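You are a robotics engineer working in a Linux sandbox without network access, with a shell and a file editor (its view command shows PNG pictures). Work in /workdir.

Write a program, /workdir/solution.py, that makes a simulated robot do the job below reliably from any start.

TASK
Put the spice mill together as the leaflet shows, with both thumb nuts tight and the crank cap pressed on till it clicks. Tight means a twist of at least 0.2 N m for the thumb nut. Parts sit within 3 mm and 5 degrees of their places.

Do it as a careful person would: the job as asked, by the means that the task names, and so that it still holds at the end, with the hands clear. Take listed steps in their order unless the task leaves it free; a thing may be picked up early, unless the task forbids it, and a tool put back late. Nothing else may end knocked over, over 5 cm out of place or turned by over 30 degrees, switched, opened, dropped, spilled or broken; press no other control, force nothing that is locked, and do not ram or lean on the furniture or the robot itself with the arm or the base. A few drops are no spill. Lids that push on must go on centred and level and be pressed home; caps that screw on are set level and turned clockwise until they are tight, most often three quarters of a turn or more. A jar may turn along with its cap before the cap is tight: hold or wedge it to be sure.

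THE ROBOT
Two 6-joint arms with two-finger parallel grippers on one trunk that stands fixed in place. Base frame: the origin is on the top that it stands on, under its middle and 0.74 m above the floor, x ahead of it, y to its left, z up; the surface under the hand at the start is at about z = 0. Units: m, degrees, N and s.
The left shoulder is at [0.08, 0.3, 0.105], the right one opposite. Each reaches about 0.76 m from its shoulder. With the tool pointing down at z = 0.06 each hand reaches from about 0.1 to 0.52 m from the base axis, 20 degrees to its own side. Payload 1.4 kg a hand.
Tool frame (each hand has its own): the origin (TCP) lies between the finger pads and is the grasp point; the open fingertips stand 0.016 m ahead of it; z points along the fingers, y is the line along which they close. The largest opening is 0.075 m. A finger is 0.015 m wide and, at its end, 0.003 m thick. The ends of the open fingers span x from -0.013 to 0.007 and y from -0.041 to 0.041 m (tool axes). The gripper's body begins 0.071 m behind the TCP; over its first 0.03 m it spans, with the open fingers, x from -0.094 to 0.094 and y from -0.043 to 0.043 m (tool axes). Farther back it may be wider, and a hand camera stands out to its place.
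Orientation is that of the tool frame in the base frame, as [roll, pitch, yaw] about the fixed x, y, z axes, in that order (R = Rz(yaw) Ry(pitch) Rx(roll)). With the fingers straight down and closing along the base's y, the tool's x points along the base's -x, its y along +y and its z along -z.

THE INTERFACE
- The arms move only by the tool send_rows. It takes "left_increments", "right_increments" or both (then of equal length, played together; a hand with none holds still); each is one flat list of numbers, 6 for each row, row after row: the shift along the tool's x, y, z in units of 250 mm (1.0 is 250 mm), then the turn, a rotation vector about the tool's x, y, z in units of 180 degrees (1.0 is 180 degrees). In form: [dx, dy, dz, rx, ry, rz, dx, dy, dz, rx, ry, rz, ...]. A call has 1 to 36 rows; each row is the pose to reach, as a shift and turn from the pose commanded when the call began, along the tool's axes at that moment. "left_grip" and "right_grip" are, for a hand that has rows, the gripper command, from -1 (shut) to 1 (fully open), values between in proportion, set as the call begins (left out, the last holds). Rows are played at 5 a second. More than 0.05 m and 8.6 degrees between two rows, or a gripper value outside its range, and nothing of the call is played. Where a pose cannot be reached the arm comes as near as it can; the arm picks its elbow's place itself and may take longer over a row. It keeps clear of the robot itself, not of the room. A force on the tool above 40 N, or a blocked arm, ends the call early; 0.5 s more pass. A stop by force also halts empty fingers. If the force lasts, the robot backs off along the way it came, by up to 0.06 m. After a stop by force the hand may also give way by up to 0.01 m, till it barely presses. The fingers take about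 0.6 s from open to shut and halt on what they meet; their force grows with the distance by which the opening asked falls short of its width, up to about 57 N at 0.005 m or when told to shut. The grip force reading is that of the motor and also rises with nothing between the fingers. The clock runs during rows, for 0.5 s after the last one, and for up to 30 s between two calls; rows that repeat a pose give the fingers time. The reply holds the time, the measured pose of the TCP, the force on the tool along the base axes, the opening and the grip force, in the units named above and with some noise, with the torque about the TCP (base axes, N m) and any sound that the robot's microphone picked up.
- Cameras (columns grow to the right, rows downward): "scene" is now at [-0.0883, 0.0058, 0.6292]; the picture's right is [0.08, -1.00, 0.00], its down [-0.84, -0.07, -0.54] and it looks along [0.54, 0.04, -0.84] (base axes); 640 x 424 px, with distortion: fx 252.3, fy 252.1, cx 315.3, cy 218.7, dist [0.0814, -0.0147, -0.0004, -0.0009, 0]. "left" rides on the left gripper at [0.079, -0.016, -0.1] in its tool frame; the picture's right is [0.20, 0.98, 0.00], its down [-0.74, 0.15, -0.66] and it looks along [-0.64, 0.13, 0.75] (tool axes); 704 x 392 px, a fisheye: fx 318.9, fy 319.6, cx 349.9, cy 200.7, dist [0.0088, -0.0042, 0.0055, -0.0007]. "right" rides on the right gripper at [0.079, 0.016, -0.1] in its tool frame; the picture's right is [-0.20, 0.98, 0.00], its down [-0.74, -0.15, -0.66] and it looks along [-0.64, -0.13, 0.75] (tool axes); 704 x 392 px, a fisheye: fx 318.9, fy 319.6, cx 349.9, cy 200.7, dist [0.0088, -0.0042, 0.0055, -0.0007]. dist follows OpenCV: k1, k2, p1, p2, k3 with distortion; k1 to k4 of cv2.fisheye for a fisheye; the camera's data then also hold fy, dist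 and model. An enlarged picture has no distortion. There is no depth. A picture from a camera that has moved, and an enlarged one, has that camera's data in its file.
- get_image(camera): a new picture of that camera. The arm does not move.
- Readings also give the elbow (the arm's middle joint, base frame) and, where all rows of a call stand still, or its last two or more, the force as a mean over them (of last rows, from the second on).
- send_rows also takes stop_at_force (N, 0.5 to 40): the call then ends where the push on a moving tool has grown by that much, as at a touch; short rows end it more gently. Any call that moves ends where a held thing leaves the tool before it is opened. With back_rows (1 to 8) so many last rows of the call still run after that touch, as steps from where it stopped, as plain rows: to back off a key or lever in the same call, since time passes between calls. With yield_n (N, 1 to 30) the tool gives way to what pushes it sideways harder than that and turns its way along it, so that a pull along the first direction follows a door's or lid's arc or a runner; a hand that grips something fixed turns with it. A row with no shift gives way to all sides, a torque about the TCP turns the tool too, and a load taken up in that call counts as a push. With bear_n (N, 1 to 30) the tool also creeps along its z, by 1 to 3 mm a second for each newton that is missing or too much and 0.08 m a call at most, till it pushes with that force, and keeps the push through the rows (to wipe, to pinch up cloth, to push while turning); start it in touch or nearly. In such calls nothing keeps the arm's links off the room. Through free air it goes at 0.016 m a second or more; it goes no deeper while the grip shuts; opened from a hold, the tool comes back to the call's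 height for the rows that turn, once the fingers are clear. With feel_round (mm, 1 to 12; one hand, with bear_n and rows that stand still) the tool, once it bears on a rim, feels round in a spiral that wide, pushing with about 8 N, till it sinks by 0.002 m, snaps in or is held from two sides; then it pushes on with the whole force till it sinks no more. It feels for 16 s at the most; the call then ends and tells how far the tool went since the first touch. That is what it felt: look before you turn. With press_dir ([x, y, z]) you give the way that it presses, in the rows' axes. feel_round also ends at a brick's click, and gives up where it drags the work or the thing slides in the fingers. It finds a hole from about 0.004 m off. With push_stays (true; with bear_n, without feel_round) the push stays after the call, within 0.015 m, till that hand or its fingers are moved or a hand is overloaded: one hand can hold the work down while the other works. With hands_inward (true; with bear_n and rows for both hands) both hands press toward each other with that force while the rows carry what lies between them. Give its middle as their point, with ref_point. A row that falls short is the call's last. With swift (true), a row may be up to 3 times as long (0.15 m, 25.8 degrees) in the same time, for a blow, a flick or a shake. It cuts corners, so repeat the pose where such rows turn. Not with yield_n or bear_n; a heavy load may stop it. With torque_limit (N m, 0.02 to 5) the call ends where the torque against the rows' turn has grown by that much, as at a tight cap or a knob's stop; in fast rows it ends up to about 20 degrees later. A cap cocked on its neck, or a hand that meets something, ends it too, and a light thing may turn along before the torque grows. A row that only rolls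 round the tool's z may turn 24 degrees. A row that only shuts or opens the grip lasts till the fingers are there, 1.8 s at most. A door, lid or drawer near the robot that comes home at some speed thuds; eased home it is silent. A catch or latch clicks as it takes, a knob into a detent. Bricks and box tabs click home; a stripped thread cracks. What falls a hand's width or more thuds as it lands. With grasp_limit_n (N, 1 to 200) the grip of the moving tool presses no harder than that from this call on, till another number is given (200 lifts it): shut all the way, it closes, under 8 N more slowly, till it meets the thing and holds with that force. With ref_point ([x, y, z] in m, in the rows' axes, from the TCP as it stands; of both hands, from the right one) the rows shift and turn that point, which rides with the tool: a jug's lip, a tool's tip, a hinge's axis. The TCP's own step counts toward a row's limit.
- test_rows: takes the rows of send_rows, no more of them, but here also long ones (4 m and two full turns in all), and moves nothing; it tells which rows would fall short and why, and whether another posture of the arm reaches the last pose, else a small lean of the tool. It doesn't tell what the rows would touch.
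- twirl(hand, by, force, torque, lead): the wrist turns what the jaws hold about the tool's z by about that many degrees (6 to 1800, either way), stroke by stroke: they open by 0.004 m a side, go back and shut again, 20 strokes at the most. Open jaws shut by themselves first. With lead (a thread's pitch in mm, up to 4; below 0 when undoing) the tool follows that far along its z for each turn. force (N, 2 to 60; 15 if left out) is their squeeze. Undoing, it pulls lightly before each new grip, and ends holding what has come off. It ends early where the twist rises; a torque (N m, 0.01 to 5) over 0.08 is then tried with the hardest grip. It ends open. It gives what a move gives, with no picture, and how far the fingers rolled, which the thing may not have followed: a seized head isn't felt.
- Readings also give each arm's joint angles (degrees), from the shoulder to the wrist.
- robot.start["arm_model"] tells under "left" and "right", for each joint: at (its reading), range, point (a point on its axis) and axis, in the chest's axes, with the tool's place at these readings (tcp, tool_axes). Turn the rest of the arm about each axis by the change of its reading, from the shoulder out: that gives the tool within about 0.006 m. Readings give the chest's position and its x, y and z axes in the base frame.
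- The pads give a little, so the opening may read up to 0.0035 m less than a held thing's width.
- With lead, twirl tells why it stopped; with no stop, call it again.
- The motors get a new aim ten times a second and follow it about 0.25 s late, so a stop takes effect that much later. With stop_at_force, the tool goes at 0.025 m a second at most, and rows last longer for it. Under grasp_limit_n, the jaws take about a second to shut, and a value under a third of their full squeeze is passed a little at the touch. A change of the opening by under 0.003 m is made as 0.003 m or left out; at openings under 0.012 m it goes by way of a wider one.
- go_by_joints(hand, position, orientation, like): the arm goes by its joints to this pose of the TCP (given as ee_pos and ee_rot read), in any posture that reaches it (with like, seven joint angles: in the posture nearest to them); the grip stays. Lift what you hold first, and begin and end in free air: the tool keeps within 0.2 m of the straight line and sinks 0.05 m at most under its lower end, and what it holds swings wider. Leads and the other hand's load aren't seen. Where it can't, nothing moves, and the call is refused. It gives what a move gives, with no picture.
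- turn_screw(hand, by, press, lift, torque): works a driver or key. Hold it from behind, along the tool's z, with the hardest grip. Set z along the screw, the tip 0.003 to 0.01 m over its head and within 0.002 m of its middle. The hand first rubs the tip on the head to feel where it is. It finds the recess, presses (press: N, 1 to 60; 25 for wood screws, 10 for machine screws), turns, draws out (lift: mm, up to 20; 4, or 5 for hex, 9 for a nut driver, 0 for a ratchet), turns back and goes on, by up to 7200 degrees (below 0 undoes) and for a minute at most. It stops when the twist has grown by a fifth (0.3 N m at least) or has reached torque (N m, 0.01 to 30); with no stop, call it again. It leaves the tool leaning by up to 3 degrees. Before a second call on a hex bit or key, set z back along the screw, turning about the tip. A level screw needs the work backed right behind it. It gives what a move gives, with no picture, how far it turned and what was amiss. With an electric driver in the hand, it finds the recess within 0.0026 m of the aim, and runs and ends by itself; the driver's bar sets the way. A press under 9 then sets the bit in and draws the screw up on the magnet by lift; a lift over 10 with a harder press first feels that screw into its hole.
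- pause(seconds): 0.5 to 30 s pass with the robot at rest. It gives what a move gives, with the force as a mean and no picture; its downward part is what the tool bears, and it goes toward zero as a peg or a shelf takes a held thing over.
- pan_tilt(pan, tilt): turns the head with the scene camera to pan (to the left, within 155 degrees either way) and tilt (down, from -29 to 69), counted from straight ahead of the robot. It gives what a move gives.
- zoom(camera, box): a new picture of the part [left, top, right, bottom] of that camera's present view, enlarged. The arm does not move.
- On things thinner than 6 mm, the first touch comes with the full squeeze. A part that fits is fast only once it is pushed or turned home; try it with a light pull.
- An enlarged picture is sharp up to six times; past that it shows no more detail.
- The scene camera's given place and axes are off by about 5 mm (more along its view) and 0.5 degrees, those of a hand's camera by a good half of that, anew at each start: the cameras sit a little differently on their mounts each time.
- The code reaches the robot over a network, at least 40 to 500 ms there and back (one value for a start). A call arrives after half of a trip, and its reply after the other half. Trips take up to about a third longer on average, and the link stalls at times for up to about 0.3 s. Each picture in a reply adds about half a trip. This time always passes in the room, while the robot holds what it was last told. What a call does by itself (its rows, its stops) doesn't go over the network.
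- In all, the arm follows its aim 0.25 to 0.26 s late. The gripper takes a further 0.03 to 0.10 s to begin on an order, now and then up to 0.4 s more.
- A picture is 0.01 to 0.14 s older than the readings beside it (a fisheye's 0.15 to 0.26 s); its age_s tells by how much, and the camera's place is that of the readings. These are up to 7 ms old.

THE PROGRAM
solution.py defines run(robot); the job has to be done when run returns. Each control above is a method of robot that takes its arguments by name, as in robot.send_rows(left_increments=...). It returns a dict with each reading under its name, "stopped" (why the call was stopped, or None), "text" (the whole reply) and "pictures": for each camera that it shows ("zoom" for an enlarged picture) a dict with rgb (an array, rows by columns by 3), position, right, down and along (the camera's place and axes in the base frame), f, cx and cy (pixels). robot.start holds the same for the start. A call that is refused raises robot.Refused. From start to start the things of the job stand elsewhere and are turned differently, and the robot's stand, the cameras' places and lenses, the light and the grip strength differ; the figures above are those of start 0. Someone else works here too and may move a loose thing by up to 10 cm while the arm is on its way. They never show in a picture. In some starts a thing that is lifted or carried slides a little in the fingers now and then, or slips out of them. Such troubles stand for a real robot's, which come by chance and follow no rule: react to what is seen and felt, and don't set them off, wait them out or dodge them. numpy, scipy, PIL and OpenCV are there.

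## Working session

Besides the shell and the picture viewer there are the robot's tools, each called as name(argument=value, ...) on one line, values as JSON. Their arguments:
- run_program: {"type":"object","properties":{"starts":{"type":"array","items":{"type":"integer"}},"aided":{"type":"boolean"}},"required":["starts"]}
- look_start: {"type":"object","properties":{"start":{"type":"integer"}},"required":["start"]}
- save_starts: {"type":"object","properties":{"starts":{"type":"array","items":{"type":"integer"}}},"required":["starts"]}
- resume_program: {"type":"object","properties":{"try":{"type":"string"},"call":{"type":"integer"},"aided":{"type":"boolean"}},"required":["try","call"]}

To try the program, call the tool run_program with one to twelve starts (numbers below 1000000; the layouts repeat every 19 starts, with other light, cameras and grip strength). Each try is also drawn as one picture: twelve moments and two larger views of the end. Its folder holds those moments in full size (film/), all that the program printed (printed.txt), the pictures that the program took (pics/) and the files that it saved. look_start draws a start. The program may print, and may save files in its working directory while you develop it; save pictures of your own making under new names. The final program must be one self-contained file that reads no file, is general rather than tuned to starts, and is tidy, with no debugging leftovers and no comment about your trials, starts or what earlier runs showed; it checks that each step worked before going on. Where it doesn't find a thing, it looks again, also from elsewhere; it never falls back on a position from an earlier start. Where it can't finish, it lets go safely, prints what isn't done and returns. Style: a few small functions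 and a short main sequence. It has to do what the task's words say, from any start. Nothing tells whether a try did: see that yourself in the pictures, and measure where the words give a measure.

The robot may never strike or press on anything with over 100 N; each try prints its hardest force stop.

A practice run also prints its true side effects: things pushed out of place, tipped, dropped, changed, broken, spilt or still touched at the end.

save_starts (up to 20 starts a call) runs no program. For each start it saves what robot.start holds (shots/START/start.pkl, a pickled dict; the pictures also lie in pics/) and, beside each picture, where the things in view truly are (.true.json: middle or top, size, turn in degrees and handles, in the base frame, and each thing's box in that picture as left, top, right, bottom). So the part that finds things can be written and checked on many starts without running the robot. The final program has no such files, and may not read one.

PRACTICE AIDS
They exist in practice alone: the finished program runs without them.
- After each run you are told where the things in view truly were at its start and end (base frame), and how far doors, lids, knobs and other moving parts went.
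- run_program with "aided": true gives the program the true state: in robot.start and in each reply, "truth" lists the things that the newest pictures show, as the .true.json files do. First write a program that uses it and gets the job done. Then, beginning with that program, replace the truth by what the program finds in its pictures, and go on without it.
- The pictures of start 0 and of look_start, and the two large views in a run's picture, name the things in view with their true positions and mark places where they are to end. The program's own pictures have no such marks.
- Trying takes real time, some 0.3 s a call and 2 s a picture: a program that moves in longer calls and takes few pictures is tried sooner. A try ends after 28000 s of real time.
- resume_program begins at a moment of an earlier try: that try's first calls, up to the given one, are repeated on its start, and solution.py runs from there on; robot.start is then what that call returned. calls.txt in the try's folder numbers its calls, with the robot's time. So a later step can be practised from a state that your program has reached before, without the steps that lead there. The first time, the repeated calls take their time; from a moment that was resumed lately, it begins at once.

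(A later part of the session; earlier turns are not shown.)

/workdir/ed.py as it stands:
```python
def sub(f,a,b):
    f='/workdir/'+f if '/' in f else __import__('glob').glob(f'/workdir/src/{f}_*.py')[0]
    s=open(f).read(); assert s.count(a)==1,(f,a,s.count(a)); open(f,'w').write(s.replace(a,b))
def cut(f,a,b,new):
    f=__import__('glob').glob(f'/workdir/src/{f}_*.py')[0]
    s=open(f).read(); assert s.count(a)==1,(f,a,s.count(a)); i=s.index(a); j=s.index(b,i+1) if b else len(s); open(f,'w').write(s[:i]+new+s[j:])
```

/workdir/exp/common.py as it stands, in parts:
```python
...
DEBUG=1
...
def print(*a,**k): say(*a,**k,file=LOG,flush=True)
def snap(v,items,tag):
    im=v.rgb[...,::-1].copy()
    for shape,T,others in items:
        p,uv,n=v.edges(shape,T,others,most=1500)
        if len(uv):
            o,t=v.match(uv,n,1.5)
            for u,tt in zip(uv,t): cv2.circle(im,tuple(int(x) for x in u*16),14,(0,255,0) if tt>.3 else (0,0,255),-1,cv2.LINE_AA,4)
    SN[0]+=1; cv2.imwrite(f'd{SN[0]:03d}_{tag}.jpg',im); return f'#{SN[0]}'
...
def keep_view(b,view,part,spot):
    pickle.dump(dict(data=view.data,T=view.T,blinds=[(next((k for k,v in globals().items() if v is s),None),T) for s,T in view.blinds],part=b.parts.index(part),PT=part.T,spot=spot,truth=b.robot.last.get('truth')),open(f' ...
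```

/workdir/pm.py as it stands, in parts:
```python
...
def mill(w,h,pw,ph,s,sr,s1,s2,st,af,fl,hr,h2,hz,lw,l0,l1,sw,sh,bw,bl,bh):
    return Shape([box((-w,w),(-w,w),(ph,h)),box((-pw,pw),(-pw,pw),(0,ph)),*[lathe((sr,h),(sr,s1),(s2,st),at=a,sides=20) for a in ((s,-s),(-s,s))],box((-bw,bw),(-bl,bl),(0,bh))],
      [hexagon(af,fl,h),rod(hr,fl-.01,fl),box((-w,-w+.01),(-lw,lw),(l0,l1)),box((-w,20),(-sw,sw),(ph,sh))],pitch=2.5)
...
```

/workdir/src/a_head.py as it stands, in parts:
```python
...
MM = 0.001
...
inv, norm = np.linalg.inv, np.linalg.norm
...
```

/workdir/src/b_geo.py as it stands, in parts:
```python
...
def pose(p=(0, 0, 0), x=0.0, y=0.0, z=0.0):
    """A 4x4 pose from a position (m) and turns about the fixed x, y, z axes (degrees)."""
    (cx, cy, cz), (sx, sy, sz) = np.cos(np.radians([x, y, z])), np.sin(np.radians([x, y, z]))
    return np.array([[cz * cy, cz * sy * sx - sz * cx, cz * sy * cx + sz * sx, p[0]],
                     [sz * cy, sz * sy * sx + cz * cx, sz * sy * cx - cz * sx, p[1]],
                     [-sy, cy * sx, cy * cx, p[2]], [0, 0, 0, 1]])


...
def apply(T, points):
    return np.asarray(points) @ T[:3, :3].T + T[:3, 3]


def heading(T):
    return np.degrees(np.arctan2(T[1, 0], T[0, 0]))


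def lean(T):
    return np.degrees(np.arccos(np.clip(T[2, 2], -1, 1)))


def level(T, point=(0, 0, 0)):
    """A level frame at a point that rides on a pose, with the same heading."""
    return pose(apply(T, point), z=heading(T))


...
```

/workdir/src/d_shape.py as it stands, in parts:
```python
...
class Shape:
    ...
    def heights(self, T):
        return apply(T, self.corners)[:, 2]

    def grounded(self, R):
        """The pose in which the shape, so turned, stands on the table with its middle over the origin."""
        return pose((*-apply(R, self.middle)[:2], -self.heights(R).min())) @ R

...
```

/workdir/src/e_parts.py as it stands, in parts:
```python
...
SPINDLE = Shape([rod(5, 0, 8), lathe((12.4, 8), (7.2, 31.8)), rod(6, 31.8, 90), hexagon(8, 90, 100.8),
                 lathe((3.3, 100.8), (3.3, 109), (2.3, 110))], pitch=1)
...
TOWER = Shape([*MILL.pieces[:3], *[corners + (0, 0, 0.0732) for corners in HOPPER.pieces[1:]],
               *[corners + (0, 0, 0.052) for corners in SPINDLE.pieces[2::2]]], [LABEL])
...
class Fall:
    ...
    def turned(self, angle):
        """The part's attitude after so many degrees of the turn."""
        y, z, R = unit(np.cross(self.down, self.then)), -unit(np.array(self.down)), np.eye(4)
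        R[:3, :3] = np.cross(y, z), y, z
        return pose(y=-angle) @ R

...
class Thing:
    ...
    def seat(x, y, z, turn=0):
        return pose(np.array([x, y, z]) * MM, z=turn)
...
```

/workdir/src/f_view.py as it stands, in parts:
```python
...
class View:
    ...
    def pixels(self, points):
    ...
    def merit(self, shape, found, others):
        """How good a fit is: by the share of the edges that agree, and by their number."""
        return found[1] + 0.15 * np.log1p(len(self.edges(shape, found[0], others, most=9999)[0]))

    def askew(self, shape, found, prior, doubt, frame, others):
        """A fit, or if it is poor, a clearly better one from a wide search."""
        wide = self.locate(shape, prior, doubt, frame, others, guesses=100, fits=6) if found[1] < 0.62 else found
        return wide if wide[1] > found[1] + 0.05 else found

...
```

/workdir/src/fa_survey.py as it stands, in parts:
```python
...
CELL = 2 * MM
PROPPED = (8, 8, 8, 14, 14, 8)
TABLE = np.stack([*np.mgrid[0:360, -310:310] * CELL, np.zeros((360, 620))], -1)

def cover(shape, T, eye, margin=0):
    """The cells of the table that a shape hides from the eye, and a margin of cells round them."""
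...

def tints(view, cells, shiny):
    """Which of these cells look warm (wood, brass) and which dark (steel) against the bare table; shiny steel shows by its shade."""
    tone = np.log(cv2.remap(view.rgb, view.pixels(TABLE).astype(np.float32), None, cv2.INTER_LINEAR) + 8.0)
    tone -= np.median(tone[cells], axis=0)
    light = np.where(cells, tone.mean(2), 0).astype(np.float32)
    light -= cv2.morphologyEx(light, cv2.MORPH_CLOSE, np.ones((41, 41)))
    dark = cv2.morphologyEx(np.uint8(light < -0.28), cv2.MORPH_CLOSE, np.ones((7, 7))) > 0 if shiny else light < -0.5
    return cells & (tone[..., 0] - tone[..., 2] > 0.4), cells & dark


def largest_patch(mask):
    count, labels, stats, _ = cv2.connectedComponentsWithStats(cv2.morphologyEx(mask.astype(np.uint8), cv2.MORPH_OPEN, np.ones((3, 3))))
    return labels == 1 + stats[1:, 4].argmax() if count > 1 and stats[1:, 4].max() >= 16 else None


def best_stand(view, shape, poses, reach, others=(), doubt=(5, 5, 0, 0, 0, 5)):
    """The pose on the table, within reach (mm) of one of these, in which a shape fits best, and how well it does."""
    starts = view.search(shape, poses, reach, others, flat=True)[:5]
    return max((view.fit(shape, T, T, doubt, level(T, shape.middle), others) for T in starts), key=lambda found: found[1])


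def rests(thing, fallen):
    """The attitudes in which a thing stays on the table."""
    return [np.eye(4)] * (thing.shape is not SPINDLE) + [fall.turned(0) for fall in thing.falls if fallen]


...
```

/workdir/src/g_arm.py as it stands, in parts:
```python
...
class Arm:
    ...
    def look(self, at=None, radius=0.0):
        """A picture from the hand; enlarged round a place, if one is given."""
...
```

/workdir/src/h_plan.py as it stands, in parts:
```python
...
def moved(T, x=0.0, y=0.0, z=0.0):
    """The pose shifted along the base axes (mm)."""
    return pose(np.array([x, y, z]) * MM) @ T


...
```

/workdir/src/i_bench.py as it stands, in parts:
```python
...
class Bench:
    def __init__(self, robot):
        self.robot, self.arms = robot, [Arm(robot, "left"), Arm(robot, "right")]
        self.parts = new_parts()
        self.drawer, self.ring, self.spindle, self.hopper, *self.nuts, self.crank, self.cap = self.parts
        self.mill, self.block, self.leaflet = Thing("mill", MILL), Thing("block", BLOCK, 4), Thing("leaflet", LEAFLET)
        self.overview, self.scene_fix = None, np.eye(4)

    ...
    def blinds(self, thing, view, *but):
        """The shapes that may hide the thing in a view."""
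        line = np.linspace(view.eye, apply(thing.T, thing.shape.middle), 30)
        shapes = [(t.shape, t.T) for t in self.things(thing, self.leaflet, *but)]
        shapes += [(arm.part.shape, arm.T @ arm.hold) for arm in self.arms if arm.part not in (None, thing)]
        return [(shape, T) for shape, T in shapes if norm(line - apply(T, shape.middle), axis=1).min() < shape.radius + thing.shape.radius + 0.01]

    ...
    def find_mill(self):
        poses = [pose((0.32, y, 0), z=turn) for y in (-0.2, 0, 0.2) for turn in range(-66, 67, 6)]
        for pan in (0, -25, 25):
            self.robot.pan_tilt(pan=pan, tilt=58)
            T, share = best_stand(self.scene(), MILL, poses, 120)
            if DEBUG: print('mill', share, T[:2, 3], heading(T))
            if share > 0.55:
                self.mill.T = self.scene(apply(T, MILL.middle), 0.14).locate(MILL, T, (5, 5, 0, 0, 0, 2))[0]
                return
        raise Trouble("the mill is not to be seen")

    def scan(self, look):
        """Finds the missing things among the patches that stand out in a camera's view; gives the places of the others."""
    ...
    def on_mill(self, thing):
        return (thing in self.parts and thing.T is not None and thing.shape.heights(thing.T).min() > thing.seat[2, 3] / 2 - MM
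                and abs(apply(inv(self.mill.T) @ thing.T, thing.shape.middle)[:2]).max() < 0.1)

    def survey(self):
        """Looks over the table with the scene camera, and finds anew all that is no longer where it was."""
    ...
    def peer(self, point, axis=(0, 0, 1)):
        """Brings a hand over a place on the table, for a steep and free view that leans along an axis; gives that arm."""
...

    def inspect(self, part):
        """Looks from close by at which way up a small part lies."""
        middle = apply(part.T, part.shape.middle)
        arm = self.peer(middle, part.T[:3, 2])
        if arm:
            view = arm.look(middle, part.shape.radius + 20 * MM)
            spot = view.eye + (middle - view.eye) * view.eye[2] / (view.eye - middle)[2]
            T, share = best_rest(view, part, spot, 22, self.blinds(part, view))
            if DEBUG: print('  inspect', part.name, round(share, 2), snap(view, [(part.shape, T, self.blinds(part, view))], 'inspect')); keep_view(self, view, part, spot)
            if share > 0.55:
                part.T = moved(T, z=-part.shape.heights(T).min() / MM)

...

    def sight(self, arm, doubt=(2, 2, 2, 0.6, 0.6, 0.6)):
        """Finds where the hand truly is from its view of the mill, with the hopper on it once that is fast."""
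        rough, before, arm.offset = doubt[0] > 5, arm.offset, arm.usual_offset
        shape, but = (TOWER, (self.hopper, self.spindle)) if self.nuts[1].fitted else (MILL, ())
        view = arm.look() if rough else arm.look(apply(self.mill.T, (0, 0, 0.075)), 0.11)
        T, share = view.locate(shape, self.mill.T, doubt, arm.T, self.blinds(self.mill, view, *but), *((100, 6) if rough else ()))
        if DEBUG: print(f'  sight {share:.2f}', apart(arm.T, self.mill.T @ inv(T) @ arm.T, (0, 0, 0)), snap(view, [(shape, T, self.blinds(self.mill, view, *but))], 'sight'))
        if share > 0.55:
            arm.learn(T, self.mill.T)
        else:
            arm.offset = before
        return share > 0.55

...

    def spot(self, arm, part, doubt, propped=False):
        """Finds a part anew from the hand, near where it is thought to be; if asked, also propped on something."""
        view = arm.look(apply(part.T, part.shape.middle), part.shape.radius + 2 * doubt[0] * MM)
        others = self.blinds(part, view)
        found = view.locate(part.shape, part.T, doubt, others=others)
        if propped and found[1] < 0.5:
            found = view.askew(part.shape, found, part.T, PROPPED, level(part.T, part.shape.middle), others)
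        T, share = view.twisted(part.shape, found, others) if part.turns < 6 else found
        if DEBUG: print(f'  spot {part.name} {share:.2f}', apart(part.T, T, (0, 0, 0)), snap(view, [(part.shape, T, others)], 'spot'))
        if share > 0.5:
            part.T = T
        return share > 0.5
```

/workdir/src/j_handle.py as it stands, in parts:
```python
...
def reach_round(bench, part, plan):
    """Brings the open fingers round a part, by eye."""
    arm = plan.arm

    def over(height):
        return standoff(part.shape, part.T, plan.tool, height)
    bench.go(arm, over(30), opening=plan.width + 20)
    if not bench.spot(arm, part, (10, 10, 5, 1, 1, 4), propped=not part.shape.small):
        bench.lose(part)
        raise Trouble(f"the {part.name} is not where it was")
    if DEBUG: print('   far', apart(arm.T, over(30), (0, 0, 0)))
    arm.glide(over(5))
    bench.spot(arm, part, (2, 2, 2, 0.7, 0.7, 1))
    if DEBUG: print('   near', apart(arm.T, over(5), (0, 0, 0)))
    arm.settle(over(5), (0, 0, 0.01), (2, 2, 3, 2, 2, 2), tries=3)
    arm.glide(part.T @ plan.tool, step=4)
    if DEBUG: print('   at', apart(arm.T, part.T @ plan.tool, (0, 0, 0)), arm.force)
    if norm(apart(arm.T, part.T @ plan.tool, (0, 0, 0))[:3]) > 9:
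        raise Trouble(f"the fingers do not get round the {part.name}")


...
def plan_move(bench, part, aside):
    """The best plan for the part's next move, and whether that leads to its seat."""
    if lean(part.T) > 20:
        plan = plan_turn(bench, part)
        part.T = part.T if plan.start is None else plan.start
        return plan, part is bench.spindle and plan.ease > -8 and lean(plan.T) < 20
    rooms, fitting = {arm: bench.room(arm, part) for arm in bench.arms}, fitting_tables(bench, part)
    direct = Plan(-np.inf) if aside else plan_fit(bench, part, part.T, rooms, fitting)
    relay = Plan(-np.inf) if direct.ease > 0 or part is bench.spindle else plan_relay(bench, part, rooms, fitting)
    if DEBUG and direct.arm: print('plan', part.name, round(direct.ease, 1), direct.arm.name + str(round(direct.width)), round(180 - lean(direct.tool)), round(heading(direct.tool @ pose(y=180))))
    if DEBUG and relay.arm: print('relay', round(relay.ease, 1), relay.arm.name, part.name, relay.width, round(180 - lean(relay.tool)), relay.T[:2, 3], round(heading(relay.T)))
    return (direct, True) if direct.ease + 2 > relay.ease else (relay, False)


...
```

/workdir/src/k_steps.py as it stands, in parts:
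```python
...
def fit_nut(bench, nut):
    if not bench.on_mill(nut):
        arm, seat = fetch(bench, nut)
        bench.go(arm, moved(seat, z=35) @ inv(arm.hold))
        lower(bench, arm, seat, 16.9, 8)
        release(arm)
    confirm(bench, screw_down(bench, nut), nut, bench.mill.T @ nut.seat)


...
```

```bash
cd /workdir && python3 - <<'E'
from ed import *
sub('fa','''def tints(view, cells, shiny):''','''def over_table(view, image):
    """What an image taken from the view shows in front of each cell of the table."""
    return cv2.remap(image, view.pixels(TABLE).astype(np.float32), None, cv2.INTER_LINEAR)


def tints(view, cells, shiny):''')
sub('fa','np.log(cv2.remap(view.rgb, view.pixels(TABLE).astype(np.float32), None, cv2.INTER_LINEAR) + 8.0)','np.log(over_table(view, view.rgb) + 8.0)')
cut('fa','def rests(',None,'''def on_ray(point, eye, z):
    """The place at a height on the line from a point to the eye."""
    return point + (eye - point) * (z - point[2]) / (eye[2] - point[2])


def rests(thing, fallen):
    """The poses, over the origin, in which a thing stays on the table."""
    attitudes = [np.eye(4)] * (thing.shape is not SPINDLE) + [fall.turned(0) for fall in thing.falls if fallen]
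    return [thing.shape.grounded(R) for R in attitudes]


def best_rest(view, thing, stands, spot, reach, others):
    """How a thing that is seen against a spot fits best, when turned and slid from one of these poses over the origin."""
    shape, fallen, fits = thing.shape, thing.lost_at is not None, []
    for T in stands:
        place = on_ray(spot, view.eye, apply(T, shape.middle)[2]) * (1, 1, 0)
        turns = np.arange(0, 360 / (thing.turns if abs(T[2, 2]) > 0.99 else 1), 15 if shape.small else 7.5)
        fits.append(best_stand(view, shape, [pose(place, z=turn) @ T for turn in turns], reach, others, (5, 5, 3 * fallen, 2 * fallen, 2 * fallen, 5)))
        if DEBUG and fallen: print(f'     {thing.name} {-T[2, :3]} share {fits[-1][1]:.2f} merit {view.merit(shape, fits[-1], others):.2f} heading {heading(fits[-1][0]):.0f}')
    return max(fits, key=lambda fit: view.merit(shape, fit, others), default=(None, 0))


def propped(view, shape, found, others):
    """A fit, or if it is poor, a clearly better one with the shape leaning on something."""
    return view.askew(shape, found, found[0], (8, 8, 8, 14, 14, 8), level(found[0], shape.middle), others) if found[1] > 0.3 else found


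def recognise(view, things, patch, known, cells, warm, dark):
    """Which of the things makes a patch on the table, and its pose."""
    spot, options = TABLE[patch].mean(0), [(0, None, None)]
    for thing in things:
        shape, fallen = thing.shape, thing.lost_at is not None
        if not 0.3 < cover(shape, pose(spot) @ shape.grounded(np.eye(4)), view.eye).sum() / patch.sum() < 7 + 8 * fallen:
            continue
        found = best_rest(view, thing, rests(thing, fallen), spot, 0.6 * shape.radius / MM + 10 + 15 * fallen, known)
        T, share = propped(view, shape, found, known) if fallen and not shape.small else found
        if share > 0.55:
            covered = cover(shape, T, view.eye)
            shown, explained = (covered & cells).sum(), (covered & patch).sum() / patch.sum()
            filled = (covered & (warm if thing.warm else warm | dark)).sum() / max(shown, 1)
            if DEBUG > 1 or DEBUG and fallen: print(f'    {thing.name} {-T[2, :3]} share {share:.2f} shown {shown / max(covered.sum(), 1):.2f} filled {filled:.2f} of patch {explained:.2f}')
            enough = (0.2, 0.8 - share) if fallen else (0.35 if share > 0.76 else 1.45 - share, 0.45)
            if shown > min(400, (1.1 - share) * covered.sum()) and explained > enough[0] and filled > enough[1]:
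                options.append((view.merit(shape, (T, share), known) + explained / 2, thing, T))
    return max(options, key=lambda option: option[0])[1:]


''')
sub('fa','PROPPED = (8, 8, 8, 14, 14, 8)\n','')
cut('i','    def inspect(','    def sight(','''    def inspect(self, part, stands):
        """Looks from close by at how a part lies, of the ways given; forgets its pose if it is not there."""
        middle = apply(part.T, part.shape.middle)
        arm = self.peer(middle, part.T[:3, 2])
        if arm:
            view = arm.look(middle, part.shape.radius + 22 * MM)
            others = self.blinds(part, view)
            T, share = propped(view, part.shape, best_rest(view, part, stands, middle, 22, others), others)
            if DEBUG: print('  inspect', part.name, round(share, 2), round(lean(T)), apply(T, part.shape.middle) / MM, snap(view, [(part.shape, T, others)], 'inspect')); keep_view(self, view, part, middle)
            gap = part.shape.heights(T).min() / MM
            part.T = moved(T, z=-gap * (gap < 20)) if share > 0.52 else None
        if part.T is not None:
            part.lost_at = None

    def inspect_finds(self):
        for part in self.parts:
            if part.T is not None and part.lost_at is not None:
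                self.inspect(part, rests(part, True))

    def search_mill(self, part):
        """Looks for a lost part where the mill no longer looks as it did: on its top, or caught over the part's seat."""
        view, shape = self.overview, part.shape
        change = abs(np.log(over_table(view, view.rgb) + 20.0) - np.log(over_table(view, self.earlier) + 20.0)).max(2)
        patch = largest_patch((change > 0.25) & cover(TOWER, self.mill.T, view.eye))
        if DEBUG: print('  mill patch', patch is not None and patch.sum())
        caught = moved(shape.grounded(np.eye(4)), z=part.seat[2, 3] / MM + part.entry[2] / 3)
        for stands in ([moved(T, z=73.2) for T in rests(part, True)], [caught]):
            if part.T is None and patch is not None:
                place = on_ray(TABLE[patch].mean(0), view.eye, apply(stands[0], shape.middle)[2])
                part.T = pose(place * (1, 1, 0)) @ stands[0]
                self.inspect(part, stands)

    def missing(self):
        return [part for part in self.parts if part.T is None]

    def update(self):
        """Brings all poses up to date. The hands look for parts that the scene camera misses, and at those that may have fallen."""
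        leads = self.survey()[:3]
        self.inspect_finds()
        for part in self.missing():
            if part.lost_at is not None:
                leads.insert(0, part.lost_at)
                self.search_mill(part)
        around = [(0.13, 0), (0.12, 0.16), (0.12, -0.16), (-0.16, 0), (0, 0.3), (0, -0.3), (-0.1, 0.42), (-0.1, -0.42)]
        for point in (*leads, *[apply(self.mill.T, (x, y, 0)) for x, y in around]):
            arm = self.missing() and self.peer(point)
            if arm:
                self.scan(arm.look)
                self.inspect_finds()
        if not self.missing():
            self.earlier = self.overview.rgb

''')
sub('i','self.overview, self.scene_fix = None, np.eye(4)','self.overview, self.earlier, self.scene_fix = None, None, np.eye(4)')
sub('i','''(5, 5, 0, 0, 0, 2))[0]
''','''(5, 5, 0, 0, 0, 2))[0]
                self.earlier = self.overview.rgb
''')
sub('i','''        if propped and found[1] < 0.5:
            found = view.askew(part.shape, found, part.T, PROPPED, level(part.T, part.shape.middle), others)
''','''        if leaning and found[1] < 0.5:
            found = propped(view, part.shape, found, others)
''')
sub('i','propped=False','leaning=False')
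sub('i','also propped on something','also leaning on something')
sub('j','propped=not part.shape.small','leaning=not part.shape.small')
sub('j','''    if lean(part.T) > 20:
        plan = plan_turn''','''    if lean(part.T) > 35:
        plan = plan_turn''')
sub('k','''    if not bench.on_mill(nut):
''','''    if norm((bench.mill.T @ nut.seat - nut.T)[:2, 3]) > 5 * MM or lean(nut.T) > 10:
''')
E
grep -n "lost_at" src/*.py | cut -c1-170
```

```text
src/e_parts.py:96:    lost_at: np.ndarray = None    # set from when it is missed till it has been seen from close by
src/fa_survey.py:64:    shape, fallen, fits = thing.shape, thing.lost_at is not None, []
src/fa_survey.py:82:        shape, fallen = thing.shape, thing.lost_at is not None
src/i_bench.py:28:        thing.lost_at, thing.T = apply(thing.T, thing.shape.middle) * (1, 1, 0), None
src/i_bench.py:78:            warm, dark = tints(wide, cells, SPINDLE in missing and self.spindle.lost_at is not None) if cells.any() else (cells, cells)
src/i_bench.py:102:                self.spindle.T, self.spindle.lost_at = None, T[:3, 3] if self.spindle.lost_at is None else self.spindle.lost_at
src/i_bench.py:161:            part.lost_at = None
src/i_bench.py:165:            if part.T is not None and part.lost_at is not None:
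src/i_bench.py:189:            if part.lost_at is not None:
src/i_bench.py:190:                leads.insert(0, part.lost_at)
src/j_handle.py:248:        if part.lost_at is not None:
```

```bash
cd /workdir && wc -l src/* && cat mk.sh && cat src/a_head.py src/b_geo.py
```

```text
   21 src/a_head.py
   42 src/b_geo.py
   51 src/c_kin.py
  111 src/d_shape.py
  170 src/e_parts.py
  149 src/f_view.py
   97 src/fa_survey.py
  197 src/g_arm.py
  140 src/h_plan.py
  258 src/i_bench.py
  322 src/j_handle.py
  294 src/k_steps.py
 1852 total
#!/bin/bash
cd /workdir
export LC_ALL=C
cat src/[a-z]*_*.py exp/common.py "$@" > /workdir/solution.py
import dataclasses
import functools
import itertools
import math

import cv2
import numpy as np
from scipy.ndimage import grey_erosion, grey_opening
from scipy.optimize import least_squares
from scipy.spatial import ConvexHull
from scipy.spatial.transform import Rotation

MM = 0.001
ALL_ROUND = tuple(range(0, 360, 15))
inv, norm = np.linalg.inv, np.linalg.norm


class Trouble(Exception):
    """A step that did not work out."""


# ---------------------------------------------------------------- poses

def pose(p=(0, 0, 0), x=0.0, y=0.0, z=0.0):
    """A 4x4 pose from a position (m) and turns about the fixed x, y, z axes (degrees)."""
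    (cx, cy, cz), (sx, sy, sz) = np.cos(np.radians([x, y, z])), np.sin(np.radians([x, y, z]))
    return np.array([[cz * cy, cz * sy * sx - sz * cx, cz * sy * cx + sz * sx, p[0]],
                     [sz * cy, sz * sy * sx + cz * cx, sz * sy * cx - cz * sx, p[1]],
                     [-sy, cy * sx, cy * cx, p[2]], [0, 0, 0, 1]])


def twist(v):
    """A pose from a shift and a rotation vector."""
    T = pose(v[:3])
    T[:3, :3] = cv2.Rodrigues(np.array(v[3:], float))[0]
    return T


def untwist(T):
    return np.r_[T[:3, 3], Rotation.from_matrix(T[:3, :3]).as_rotvec()]


def apply(T, points):
    return np.asarray(points) @ T[:3, :3].T + T[:3, 3]


def heading(T):
    return np.degrees(np.arctan2(T[1, 0], T[0, 0]))


def lean(T):
    return np.degrees(np.arccos(np.clip(T[2, 2], -1, 1)))


def level(T, point=(0, 0, 0)):
    """A level frame at a point that rides on a pose, with the same heading."""
    return pose(apply(T, point), z=heading(T))


def unit(v):
    return v / np.maximum(norm(v, axis=-1, keepdims=True), 1e-12)
```

```bash
cd /workdir && cat src/fa_survey.py src/i_bench.py
```

```text
# ---------------------------------------------------------------- telling things from the table

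CELL = 2 * MM
TABLE = np.stack([*np.mgrid[0:360, -310:310] * CELL, np.zeros((360, 620))], -1)


def cover(shape, T, eye, margin=0):
    """The cells of the table that a shape hides from the eye, and a margin of cells round them."""
    mask = np.zeros(TABLE.shape[:2], np.uint8)
    for corners in shape.pieces:
        rays = apply(T, corners) - eye
        cells = (eye - TABLE[0, 0] + rays * eye[2] / np.maximum(-rays[:, 2:], 0.02))[:, 1::-1] / CELL
        cv2.fillConvexPoly(mask, cv2.convexHull(cells.round().astype(np.int32)), 1)
    return cv2.dilate(mask, np.ones((2 * margin + 1,) * 2)) > 0


def open_table(view, known):
    """The cells of the table that show in the view beside the known shapes."""
    cells = view.inside(view.pixels(TABLE)) & (unit(TABLE - view.eye) @ view.T[:3, 2] > 0.5)
    for shape, T in (*known, *view.blinds):
        cells &= ~cover(shape, T, view.eye, 3)
    return cells


def over_table(view, image):
    """What an image taken from the view shows in front of each cell of the table."""
    return cv2.remap(image, view.pixels(TABLE).astype(np.float32), None, cv2.INTER_LINEAR)


def tints(view, cells, shiny):
    """Which of these cells look warm (wood, brass) and which dark (steel) against the bare table; shiny steel shows by its shade."""
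    tone = np.log(over_table(view, view.rgb) + 8.0)
    tone -= np.median(tone[cells], axis=0)
    light = np.where(cells, tone.mean(2), 0).astype(np.float32)
    light -= cv2.morphologyEx(light, cv2.MORPH_CLOSE, np.ones((41, 41)))
    dark = cv2.morphologyEx(np.uint8(light < -0.28), cv2.MORPH_CLOSE, np.ones((7, 7))) > 0 if shiny else light < -0.5
    return cells & (tone[..., 0] - tone[..., 2] > 0.4), cells & dark


def largest_patch(mask):
    count, labels, stats, _ = cv2.connectedComponentsWithStats(cv2.morphologyEx(mask.astype(np.uint8), cv2.MORPH_OPEN, np.ones((3, 3))))
    return labels == 1 + stats[1:, 4].argmax() if count > 1 and stats[1:, 4].max() >= 16 else None


def best_stand(view, shape, poses, reach, others=(), doubt=(5, 5, 0, 0, 0, 5)):
    """The pose on the table, within reach (mm) of one of these, in which a shape fits best, and how well it does."""
    starts = view.search(shape, poses, reach, others, flat=True)[:5]
    return max((view.fit(shape, T, T, doubt, level(T, shape.middle), others) for T in starts), key=lambda found: found[1])


def on_ray(point, eye, z):
    """The place at a height on the line from a point to the eye."""
    return point + (eye - point) * (z - point[2]) / (eye[2] - point[2])


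def rests(thing, fallen):
    """The poses, over the origin, in which a thing stays on the table."""
    attitudes = [np.eye(4)] * (thing.shape is not SPINDLE) + [fall.turned(0) for fall in thing.falls if fallen]
    return [thing.shape.grounded(R) for R in attitudes]


def best_rest(view, thing, stands, spot, reach, others):
    """How a thing that is seen against a spot fits best, when turned and slid from one of these poses over the origin."""
    shape, fallen, fits = thing.shape, thing.lost_at is not None, []
    for T in stands:
        place = on_ray(spot, view.eye, apply(T, shape.middle)[2]) * (1, 1, 0)
        turns = np.arange(0, 360 / (thing.turns if abs(T[2, 2]) > 0.99 else 1), 15 if shape.small else 7.5)
        fits.append(best_stand(view, shape, [pose(place, z=turn) @ T for turn in turns], reach, others, (5, 5, 3 * fallen, 2 * fallen, 2 * fallen, 5)))
        if DEBUG and fallen: print(f'     {thing.name} {-T[2, :3]} share {fits[-1][1]:.2f} merit {view.merit(shape, fits[-1], others):.2f} heading {heading(fits[-1][0]):.0f}')
    return max(fits, key=lambda fit: view.merit(shape, fit, others), default=(None, 0))


def propped(view, shape, found, others):
    """A fit, or if it is poor, a clearly better one with the shape leaning on something."""
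    return view.askew(shape, found, found[0], (8, 8, 8, 14, 14, 8), level(found[0], shape.middle), others) if found[1] > 0.3 else found


def recognise(view, things, patch, known, cells, warm, dark):
    """Which of the things makes a patch on the table, and its pose."""
    spot, options = TABLE[patch].mean(0), [(0, None, None)]
    for thing in things:
        shape, fallen = thing.shape, thing.lost_at is not None
        if not 0.3 < cover(shape, pose(spot) @ shape.grounded(np.eye(4)), view.eye).sum() / patch.sum() < 7 + 8 * fallen:
            continue
        found = best_rest(view, thing, rests(thing, fallen), spot, 0.6 * shape.radius / MM + 10 + 15 * fallen, known)
        T, share = propped(view, shape, found, known) if fallen and not shape.small else found
        if share > 0.55:
            covered = cover(shape, T, view.eye)
            shown, explained = (covered & cells).sum(), (covered & patch).sum() / patch.sum()
            filled = (covered & (warm if thing.warm else warm | dark)).sum() / max(shown, 1)
            if DEBUG > 1 or DEBUG and fallen: print(f'    {thing.name} {-T[2, :3]} share {share:.2f} shown {shown / max(covered.sum(), 1):.2f} filled {filled:.2f} of patch {explained:.2f}')
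            enough = (0.2, 0.8 - share) if fallen else (0.35 if share > 0.76 else 1.45 - share, 0.45)
            if shown > min(400, (1.1 - share) * covered.sum()) and explained > enough[0] and filled > enough[1]:
                options.append((view.merit(shape, (T, share), known) + explained / 2, thing, T))
    return max(options, key=lambda option: option[0])[1:]


# ---------------------------------------------------------------- the bench: what stands where

class Bench:
    def __init__(self, robot):
        self.robot, self.arms = robot, [Arm(robot, "left"), Arm(robot, "right")]
        self.parts = new_parts()
        self.drawer, self.ring, self.spindle, self.hopper, *self.nuts, self.crank, self.cap = self.parts
        self.mill, self.block, self.leaflet = Thing("mill", MILL), Thing("block", BLOCK, 4), Thing("leaflet", LEAFLET)
        self.overview, self.earlier, self.scene_fix = None, None, np.eye(4)

    def things(self, *but):
        held = [arm.part for arm in self.arms]
        return [t for t in (self.mill, self.block, self.leaflet, *self.parts) if t.T is not None and t not in (*but, *held)]

    def room(self, arm, *but):
        walls = [(np.eye(4), TOP)] + [(self.mill.T, WALL)] * (self.mill.T is not None)
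        return Space(arm, walls + [piece for thing in self.things(*but) for piece in solid(thing)])

    def blinds(self, thing, view, *but):
        """The shapes that may hide the thing in a view."""
        line = np.linspace(view.eye, apply(thing.T, thing.shape.middle), 30)
        shapes = [(t.shape, t.T) for t in self.things(thing, self.leaflet, *but)]
        shapes += [(arm.part.shape, arm.T @ arm.hold) for arm in self.arms if arm.part not in (None, thing)]
        return [(shape, T) for shape, T in shapes if norm(line - apply(T, shape.middle), axis=1).min() < shape.radius + thing.shape.radius + 0.01]

    def lose(self, thing):
        """Forgets a thing's pose, but for its place as a lead for the search."""
        thing.lost_at, thing.T = apply(thing.T, thing.shape.middle) * (1, 1, 0), None

    def go(self, arm, T, **options):
        """Moves an arm round the things to a tool pose."""
        self.rest(*[other for other in self.arms if other is not arm or not arm.sure])
        arm.offset, arm.resting = arm.usual_offset, False
        arm.travel(route(arm, self.room(arm), inverse(arm.side, T)), **options)

    def rest(self, *arms):
        for arm in arms:
            if not arm.resting:
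                arm.offset = arm.usual_offset
                arm.travel(route(arm, self.room(arm), REST))
            if not arm.sure:
                arm.jump(REST)
            arm.resting = True

    def scene(self, at=None, radius=0.0):
        """A picture from the scene camera; enlarged round a place, if one is given."""
        if at is None:
            picture = self.robot.get_image(camera="scene")["pictures"]["scene"]
            self.overview = View(picture, self.scene_fix @ camera_pose(picture))
            return self.overview
        picture = self.robot.zoom(camera="scene", box=self.overview.box_round(at, radius))["pictures"]["zoom"]
        return View(picture, self.scene_fix @ camera_pose(picture))

    def find_mill(self):
        poses = [pose((0.32, y, 0), z=turn) for y in (-0.2, 0, 0.2) for turn in range(-66, 67, 6)]
        for pan in (0, -25, 25):
            self.robot.pan_tilt(pan=pan, tilt=58)
            T, share = best_stand(self.scene(), MILL, poses, 120)
            if DEBUG: print('mill', share, T[:2, 3], heading(T))
            if share > 0.55:
                self.mill.T = self.scene(apply(T, MILL.middle), 0.14).locate(MILL, T, (5, 5, 0, 0, 0, 2))[0]
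                self.earlier = self.overview.rgb
                return
        raise Trouble("the mill is not to be seen")

    def scan(self, look):
        """Finds the missing things among the patches that stand out in a camera's view; gives the places of the others."""
        wide, unknown = None, []
        passed = (abs(apply(inv(self.mill.T), TABLE)[..., :2] + (0.045, 0)) > (0.405, 0.57)).any(-1)
        self.look_in_block(look)
        for _ in range(16):
            missing = {t.shape: t for t in (self.block, *self.parts[::-1]) if t.T is None}
            if not missing:
                break
            wide = wide or look()
            known = [(t.shape, t.T) for t in self.things()] + [(ROBOT, np.eye(4))]
            cells = open_table(wide, known)
            warm, dark = tints(wide, cells, SPINDLE in missing and self.spindle.lost_at is not None) if cells.any() else (cells, cells)
            patch = largest_patch((warm | dark) & ~passed)
            if patch is None:
                break
            close = look(TABLE[patch].mean(0), 0.04 + 1.5 * CELL * patch.sum() ** 0.5)
            thing, T = recognise(close, missing.values(), patch, known, cells, warm, dark)
            if DEBUG: print('  patch', TABLE[patch].mean(0)[:2], patch.sum(), thing and thing.name, snap(close, [(thing.shape, T, known)] if thing else [], 'patch'))
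            if thing is None:
                passed |= patch
                unknown.append(TABLE[patch].mean(0))
                continue
            thing.T = T
            if thing is self.block:
                self.look_in_block(look)
        return unknown

    def look_in_block(self, look):
        """Looks for the spindle, if that is missing, where it stands at first."""
        if self.spindle.T is None and self.block.T is not None:
            self.spindle.T = T = moved(self.block.T, z=8)
            view = look(apply(T, SPINDLE.middle), 0.07)
            share = view.locate(SPINDLE, T, (1.5, 1.5, 1, 1, 1, 1), others=self.blinds(self.spindle, view))[1]
            if DEBUG: print('  spindle', share)
            if share < 0.5:
                self.spindle.T, self.spindle.lost_at = None, T[:3, 3] if self.spindle.lost_at is None else self.spindle.lost_at

    def find_leaflet(self):
        poses = [self.mill.T @ pose((0.17, y, 0), z=turn) for y in (-0.3, -0.1, 0.1, 0.3) for turn in range(-21, 22, 3)]
        T, share = best_stand(self.scene(), LEAFLET, poses, 130, [(MILL, self.mill.T)], (10, 10, 3, 0.5, 0.5, 3))
        if DEBUG: print('leaflet', share, T[:2, 3], heading(T))
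        self.leaflet.T = T if share > 0.42 else None

    def on_mill(self, thing):
        return (thing in self.parts and thing.T is not None and thing.shape.heights(thing.T).min() > thing.seat[2, 3] / 2 - MM
                and abs(apply(inv(self.mill.T) @ thing.T, thing.shape.middle)[:2]).max() < 0.1)

    def survey(self):
        """Looks over the table with the scene camera, and finds anew all that is no longer where it was."""
        self.rest(*self.arms)
        view = self.scene()
        for thing in self.things(self.mill, self.leaflet, self.spindle):
            if thing.fitted or self.on_mill(thing):
                continue
            others = self.blinds(thing, view)
            shown = len(view.edges(thing.shape, thing.T, others)[0]) / (1 + len(view.edges(thing.shape, thing.T)[0]))
            share = view.fit(thing.shape, thing.T, thing.T, (4, 4, 0, 0, 0, 2), level(thing.T), others, slack=5)[1]
            if DEBUG: print(f'  check {thing.name} shown {shown:.2f} share {share:.2f}')
            if shown > 0.5 and share < 0.55:
                self.lose(thing)
        if self.block.T is None and self.spindle in self.things() and lean(self.spindle.T) < 20 and not self.on_mill(self.spindle):
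            self.spindle.T = None
        if self.spindle.T is None:
            self.block.T = None
        return self.scan(self.scene)

    def hidden(self, points, eye):
        """How many of the points the things hide from the eye."""
        return np.any([t.shape.hides(apply(inv(t.T), points), apply(inv(t.T), eye)) for t in self.things()], axis=0).sum()

    def peer(self, point, axis=(0, 0, 1)):
        """Brings a hand over a place on the table, for a steep and free view that leans along an axis; gives that arm."""
        def cost(arm, T):
            ray = apply(T, arm.lens.eye) - point
            steep, along = min(unit(ray)[2], 0.9), min(abs(unit(ray) @ axis), 0.42)
            return self.hidden(point + lathe((25, 15), (10, 15), sides=12), point + ray) + 30 * norm(ray) - 14 * steep - 10 * along
        options = [(arm, T) for arm in self.arms for T in vantages(arm, self.room(arm), point, (-15, 0, 15, 30))]
        arm, T = min(options, key=lambda option: cost(*option), default=(None, None))
        if arm:
            self.go(arm, T, opening=75)
        return arm

    def inspect(self, part, stands):
        """Looks from close by at how a part lies, of the ways given; forgets its pose if it is not there."""
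        middle = apply(part.T, part.shape.middle)
        arm = self.peer(middle, part.T[:3, 2])
        if arm:
            view = arm.look(middle, part.shape.radius + 22 * MM)
            others = self.blinds(part, view)
            T, share = propped(view, part.shape, best_rest(view, part, stands, middle, 22, others), others)
            if DEBUG: print('  inspect', part.name, round(share, 2), round(lean(T)), apply(T, part.shape.middle) / MM, snap(view, [(part.shape, T, others)], 'inspect')); keep_view(self, view, part, middle)
            gap = part.shape.heights(T).min() / MM
            part.T = moved(T, z=-gap * (gap < 20)) if share > 0.52 else None
        if part.T is not None:
            part.lost_at = None

    def inspect_finds(self):
        for part in self.parts:
            if part.T is not None and part.lost_at is not None:
                self.inspect(part, rests(part, True))

    def search_mill(self, part):
        """Looks for a lost part where the mill no longer looks as it did: on its top, or caught over the part's seat."""
        view, shape = self.overview, part.shape
        change = abs(np.log(over_table(view, view.rgb) + 20.0) - np.log(over_table(view, self.earlier) + 20.0)).max(2)
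        patch = largest_patch((change > 0.25) & cover(TOWER, self.mill.T, view.eye))
        if DEBUG: print('  mill patch', patch is not None and patch.sum())
        caught = moved(shape.grounded(np.eye(4)), z=part.seat[2, 3] / MM + part.entry[2] / 3)
        for stands in ([moved(T, z=73.2) for T in rests(part, True)], [caught]):
            if part.T is None and patch is not None:
                place = on_ray(TABLE[patch].mean(0), view.eye, apply(stands[0], shape.middle)[2])
                part.T = pose(place * (1, 1, 0)) @ stands[0]
                self.inspect(part, stands)

    def missing(self):
        return [part for part in self.parts if part.T is None]

    def update(self):
        """Brings all poses up to date. The hands look for parts that the scene camera misses, and at those that may have fallen."""
        leads = self.survey()[:3]
        self.inspect_finds()
        for part in self.missing():
            if part.lost_at is not None:
                leads.insert(0, part.lost_at)
                self.search_mill(part)
        around = [(0.13, 0), (0.12, 0.16), (0.12, -0.16), (-0.16, 0), (0, 0.3), (0, -0.3), (-0.1, 0.42), (-0.1, -0.42)]
        for point in (*leads, *[apply(self.mill.T, (x, y, 0)) for x, y in around]):
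            arm = self.missing() and self.peer(point)
            if arm:
                self.scan(arm.look)
                self.inspect_finds()
        if not self.missing():
            self.earlier = self.overview.rgb

    def sight(self, arm, doubt=(2, 2, 2, 0.6, 0.6, 0.6)):
        """Finds where the hand truly is from its view of the mill, with the hopper on it once that is fast."""
        rough, before, arm.offset = doubt[0] > 5, arm.offset, arm.usual_offset
        shape, but = (TOWER, (self.hopper, self.spindle)) if self.nuts[1].fitted else (MILL, ())
        view = arm.look() if rough else arm.look(apply(self.mill.T, (0, 0, 0.075)), 0.11)
        T, share = view.locate(shape, self.mill.T, doubt, arm.T, self.blinds(self.mill, view, *but), *((100, 6) if rough else ()))
        if DEBUG: print(f'  sight {share:.2f}', apart(arm.T, self.mill.T @ inv(T) @ arm.T, (0, 0, 0)), snap(view, [(shape, T, self.blinds(self.mill, view, *but))], 'sight'))
        if share > 0.55:
            arm.learn(T, self.mill.T)
        else:
            arm.offset = before
        return share > 0.55

    def sample_views(self, arm):
        """Looks at the mill from postures far apart; gives their joint readings and the mill's pose in the tool frame."""
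        poses, samples, tried = vantages(arm, self.room(arm), apply(self.mill.T, (0, 0, 0.06))), [], []
        while poses and len(samples) < 4 and len(tried) < 8:
            others = tried or [np.array([0, 0, 200, 0, 90, 0])]
            poses.sort(key=lambda T: min(norm((inverse(arm.side, T) - q) * (1, 2, 2, 1, 1, 0.5)) for q in others))
            self.go(arm, poses.pop(), opening=75)
            tried.append(arm.q)
            if self.sight(arm, (14, 14, 8, 4, 4, 4)):
                arm.usual_offset = arm.offset
                if self.sight(arm):
                    samples.append((arm.q - arm.offset, inv(arm.T) @ self.mill.T))
        if len(samples) < 2:
            raise Trouble(f"the {arm.name} hand does not see the mill")
        return samples

    def calibrate(self):
        """Finds the errors of the joint readings, and by how much the scene camera misplaces things."""
        def misfit(x):
            mill = moved(self.mill.T, *x[12:14]) @ pose(z=x[14])
            errors = [apart(mill, forward(arm.side, q + offset) @ seen, (0, 0, 0.06)) / (1, 1, 1, 0.4, 0.4, 0.4)
                      for arm, offset, views in zip(self.arms, (x[:6], x[6:12]), samples) for q, seen in views]
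            return np.r_[np.ravel(errors), x / np.r_[(1, 0.6, 0.6, 3, 3, 3) * 2, 12, 12, 1]]
        samples = [self.sample_views(arm) for arm in self.arms]
        x = least_squares(misfit, np.zeros(15), loss="soft_l1", f_scale=2).x
        if DEBUG: print('calib', x, 'rms', np.sqrt((misfit(x)[:-15] ** 2).mean()))
        self.arms[0].usual_offset, self.arms[1].usual_offset = x[:6], x[6:12]
        self.scene_fix = moved(self.mill.T, *x[12:14]) @ pose(z=x[14]) @ inv(self.mill.T)
        for thing in self.things():
            thing.T = self.scene_fix @ thing.T

    def spot(self, arm, part, doubt, leaning=False):
        """Finds a part anew from the hand, near where it is thought to be; if asked, also leaning on something."""
        view = arm.look(apply(part.T, part.shape.middle), part.shape.radius + 2 * doubt[0] * MM)
        others = self.blinds(part, view)
        found = view.locate(part.shape, part.T, doubt, others=others)
        if leaning and found[1] < 0.5:
            found = propped(view, part.shape, found, others)
        T, share = view.twisted(part.shape, found, others) if part.turns < 6 else found
        if DEBUG: print(f'  spot {part.name} {share:.2f}', apart(part.T, T, (0, 0, 0)), snap(view, [(part.shape, T, others)], 'spot'))
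        if share > 0.5:
            part.T = T
        return share > 0.5
```

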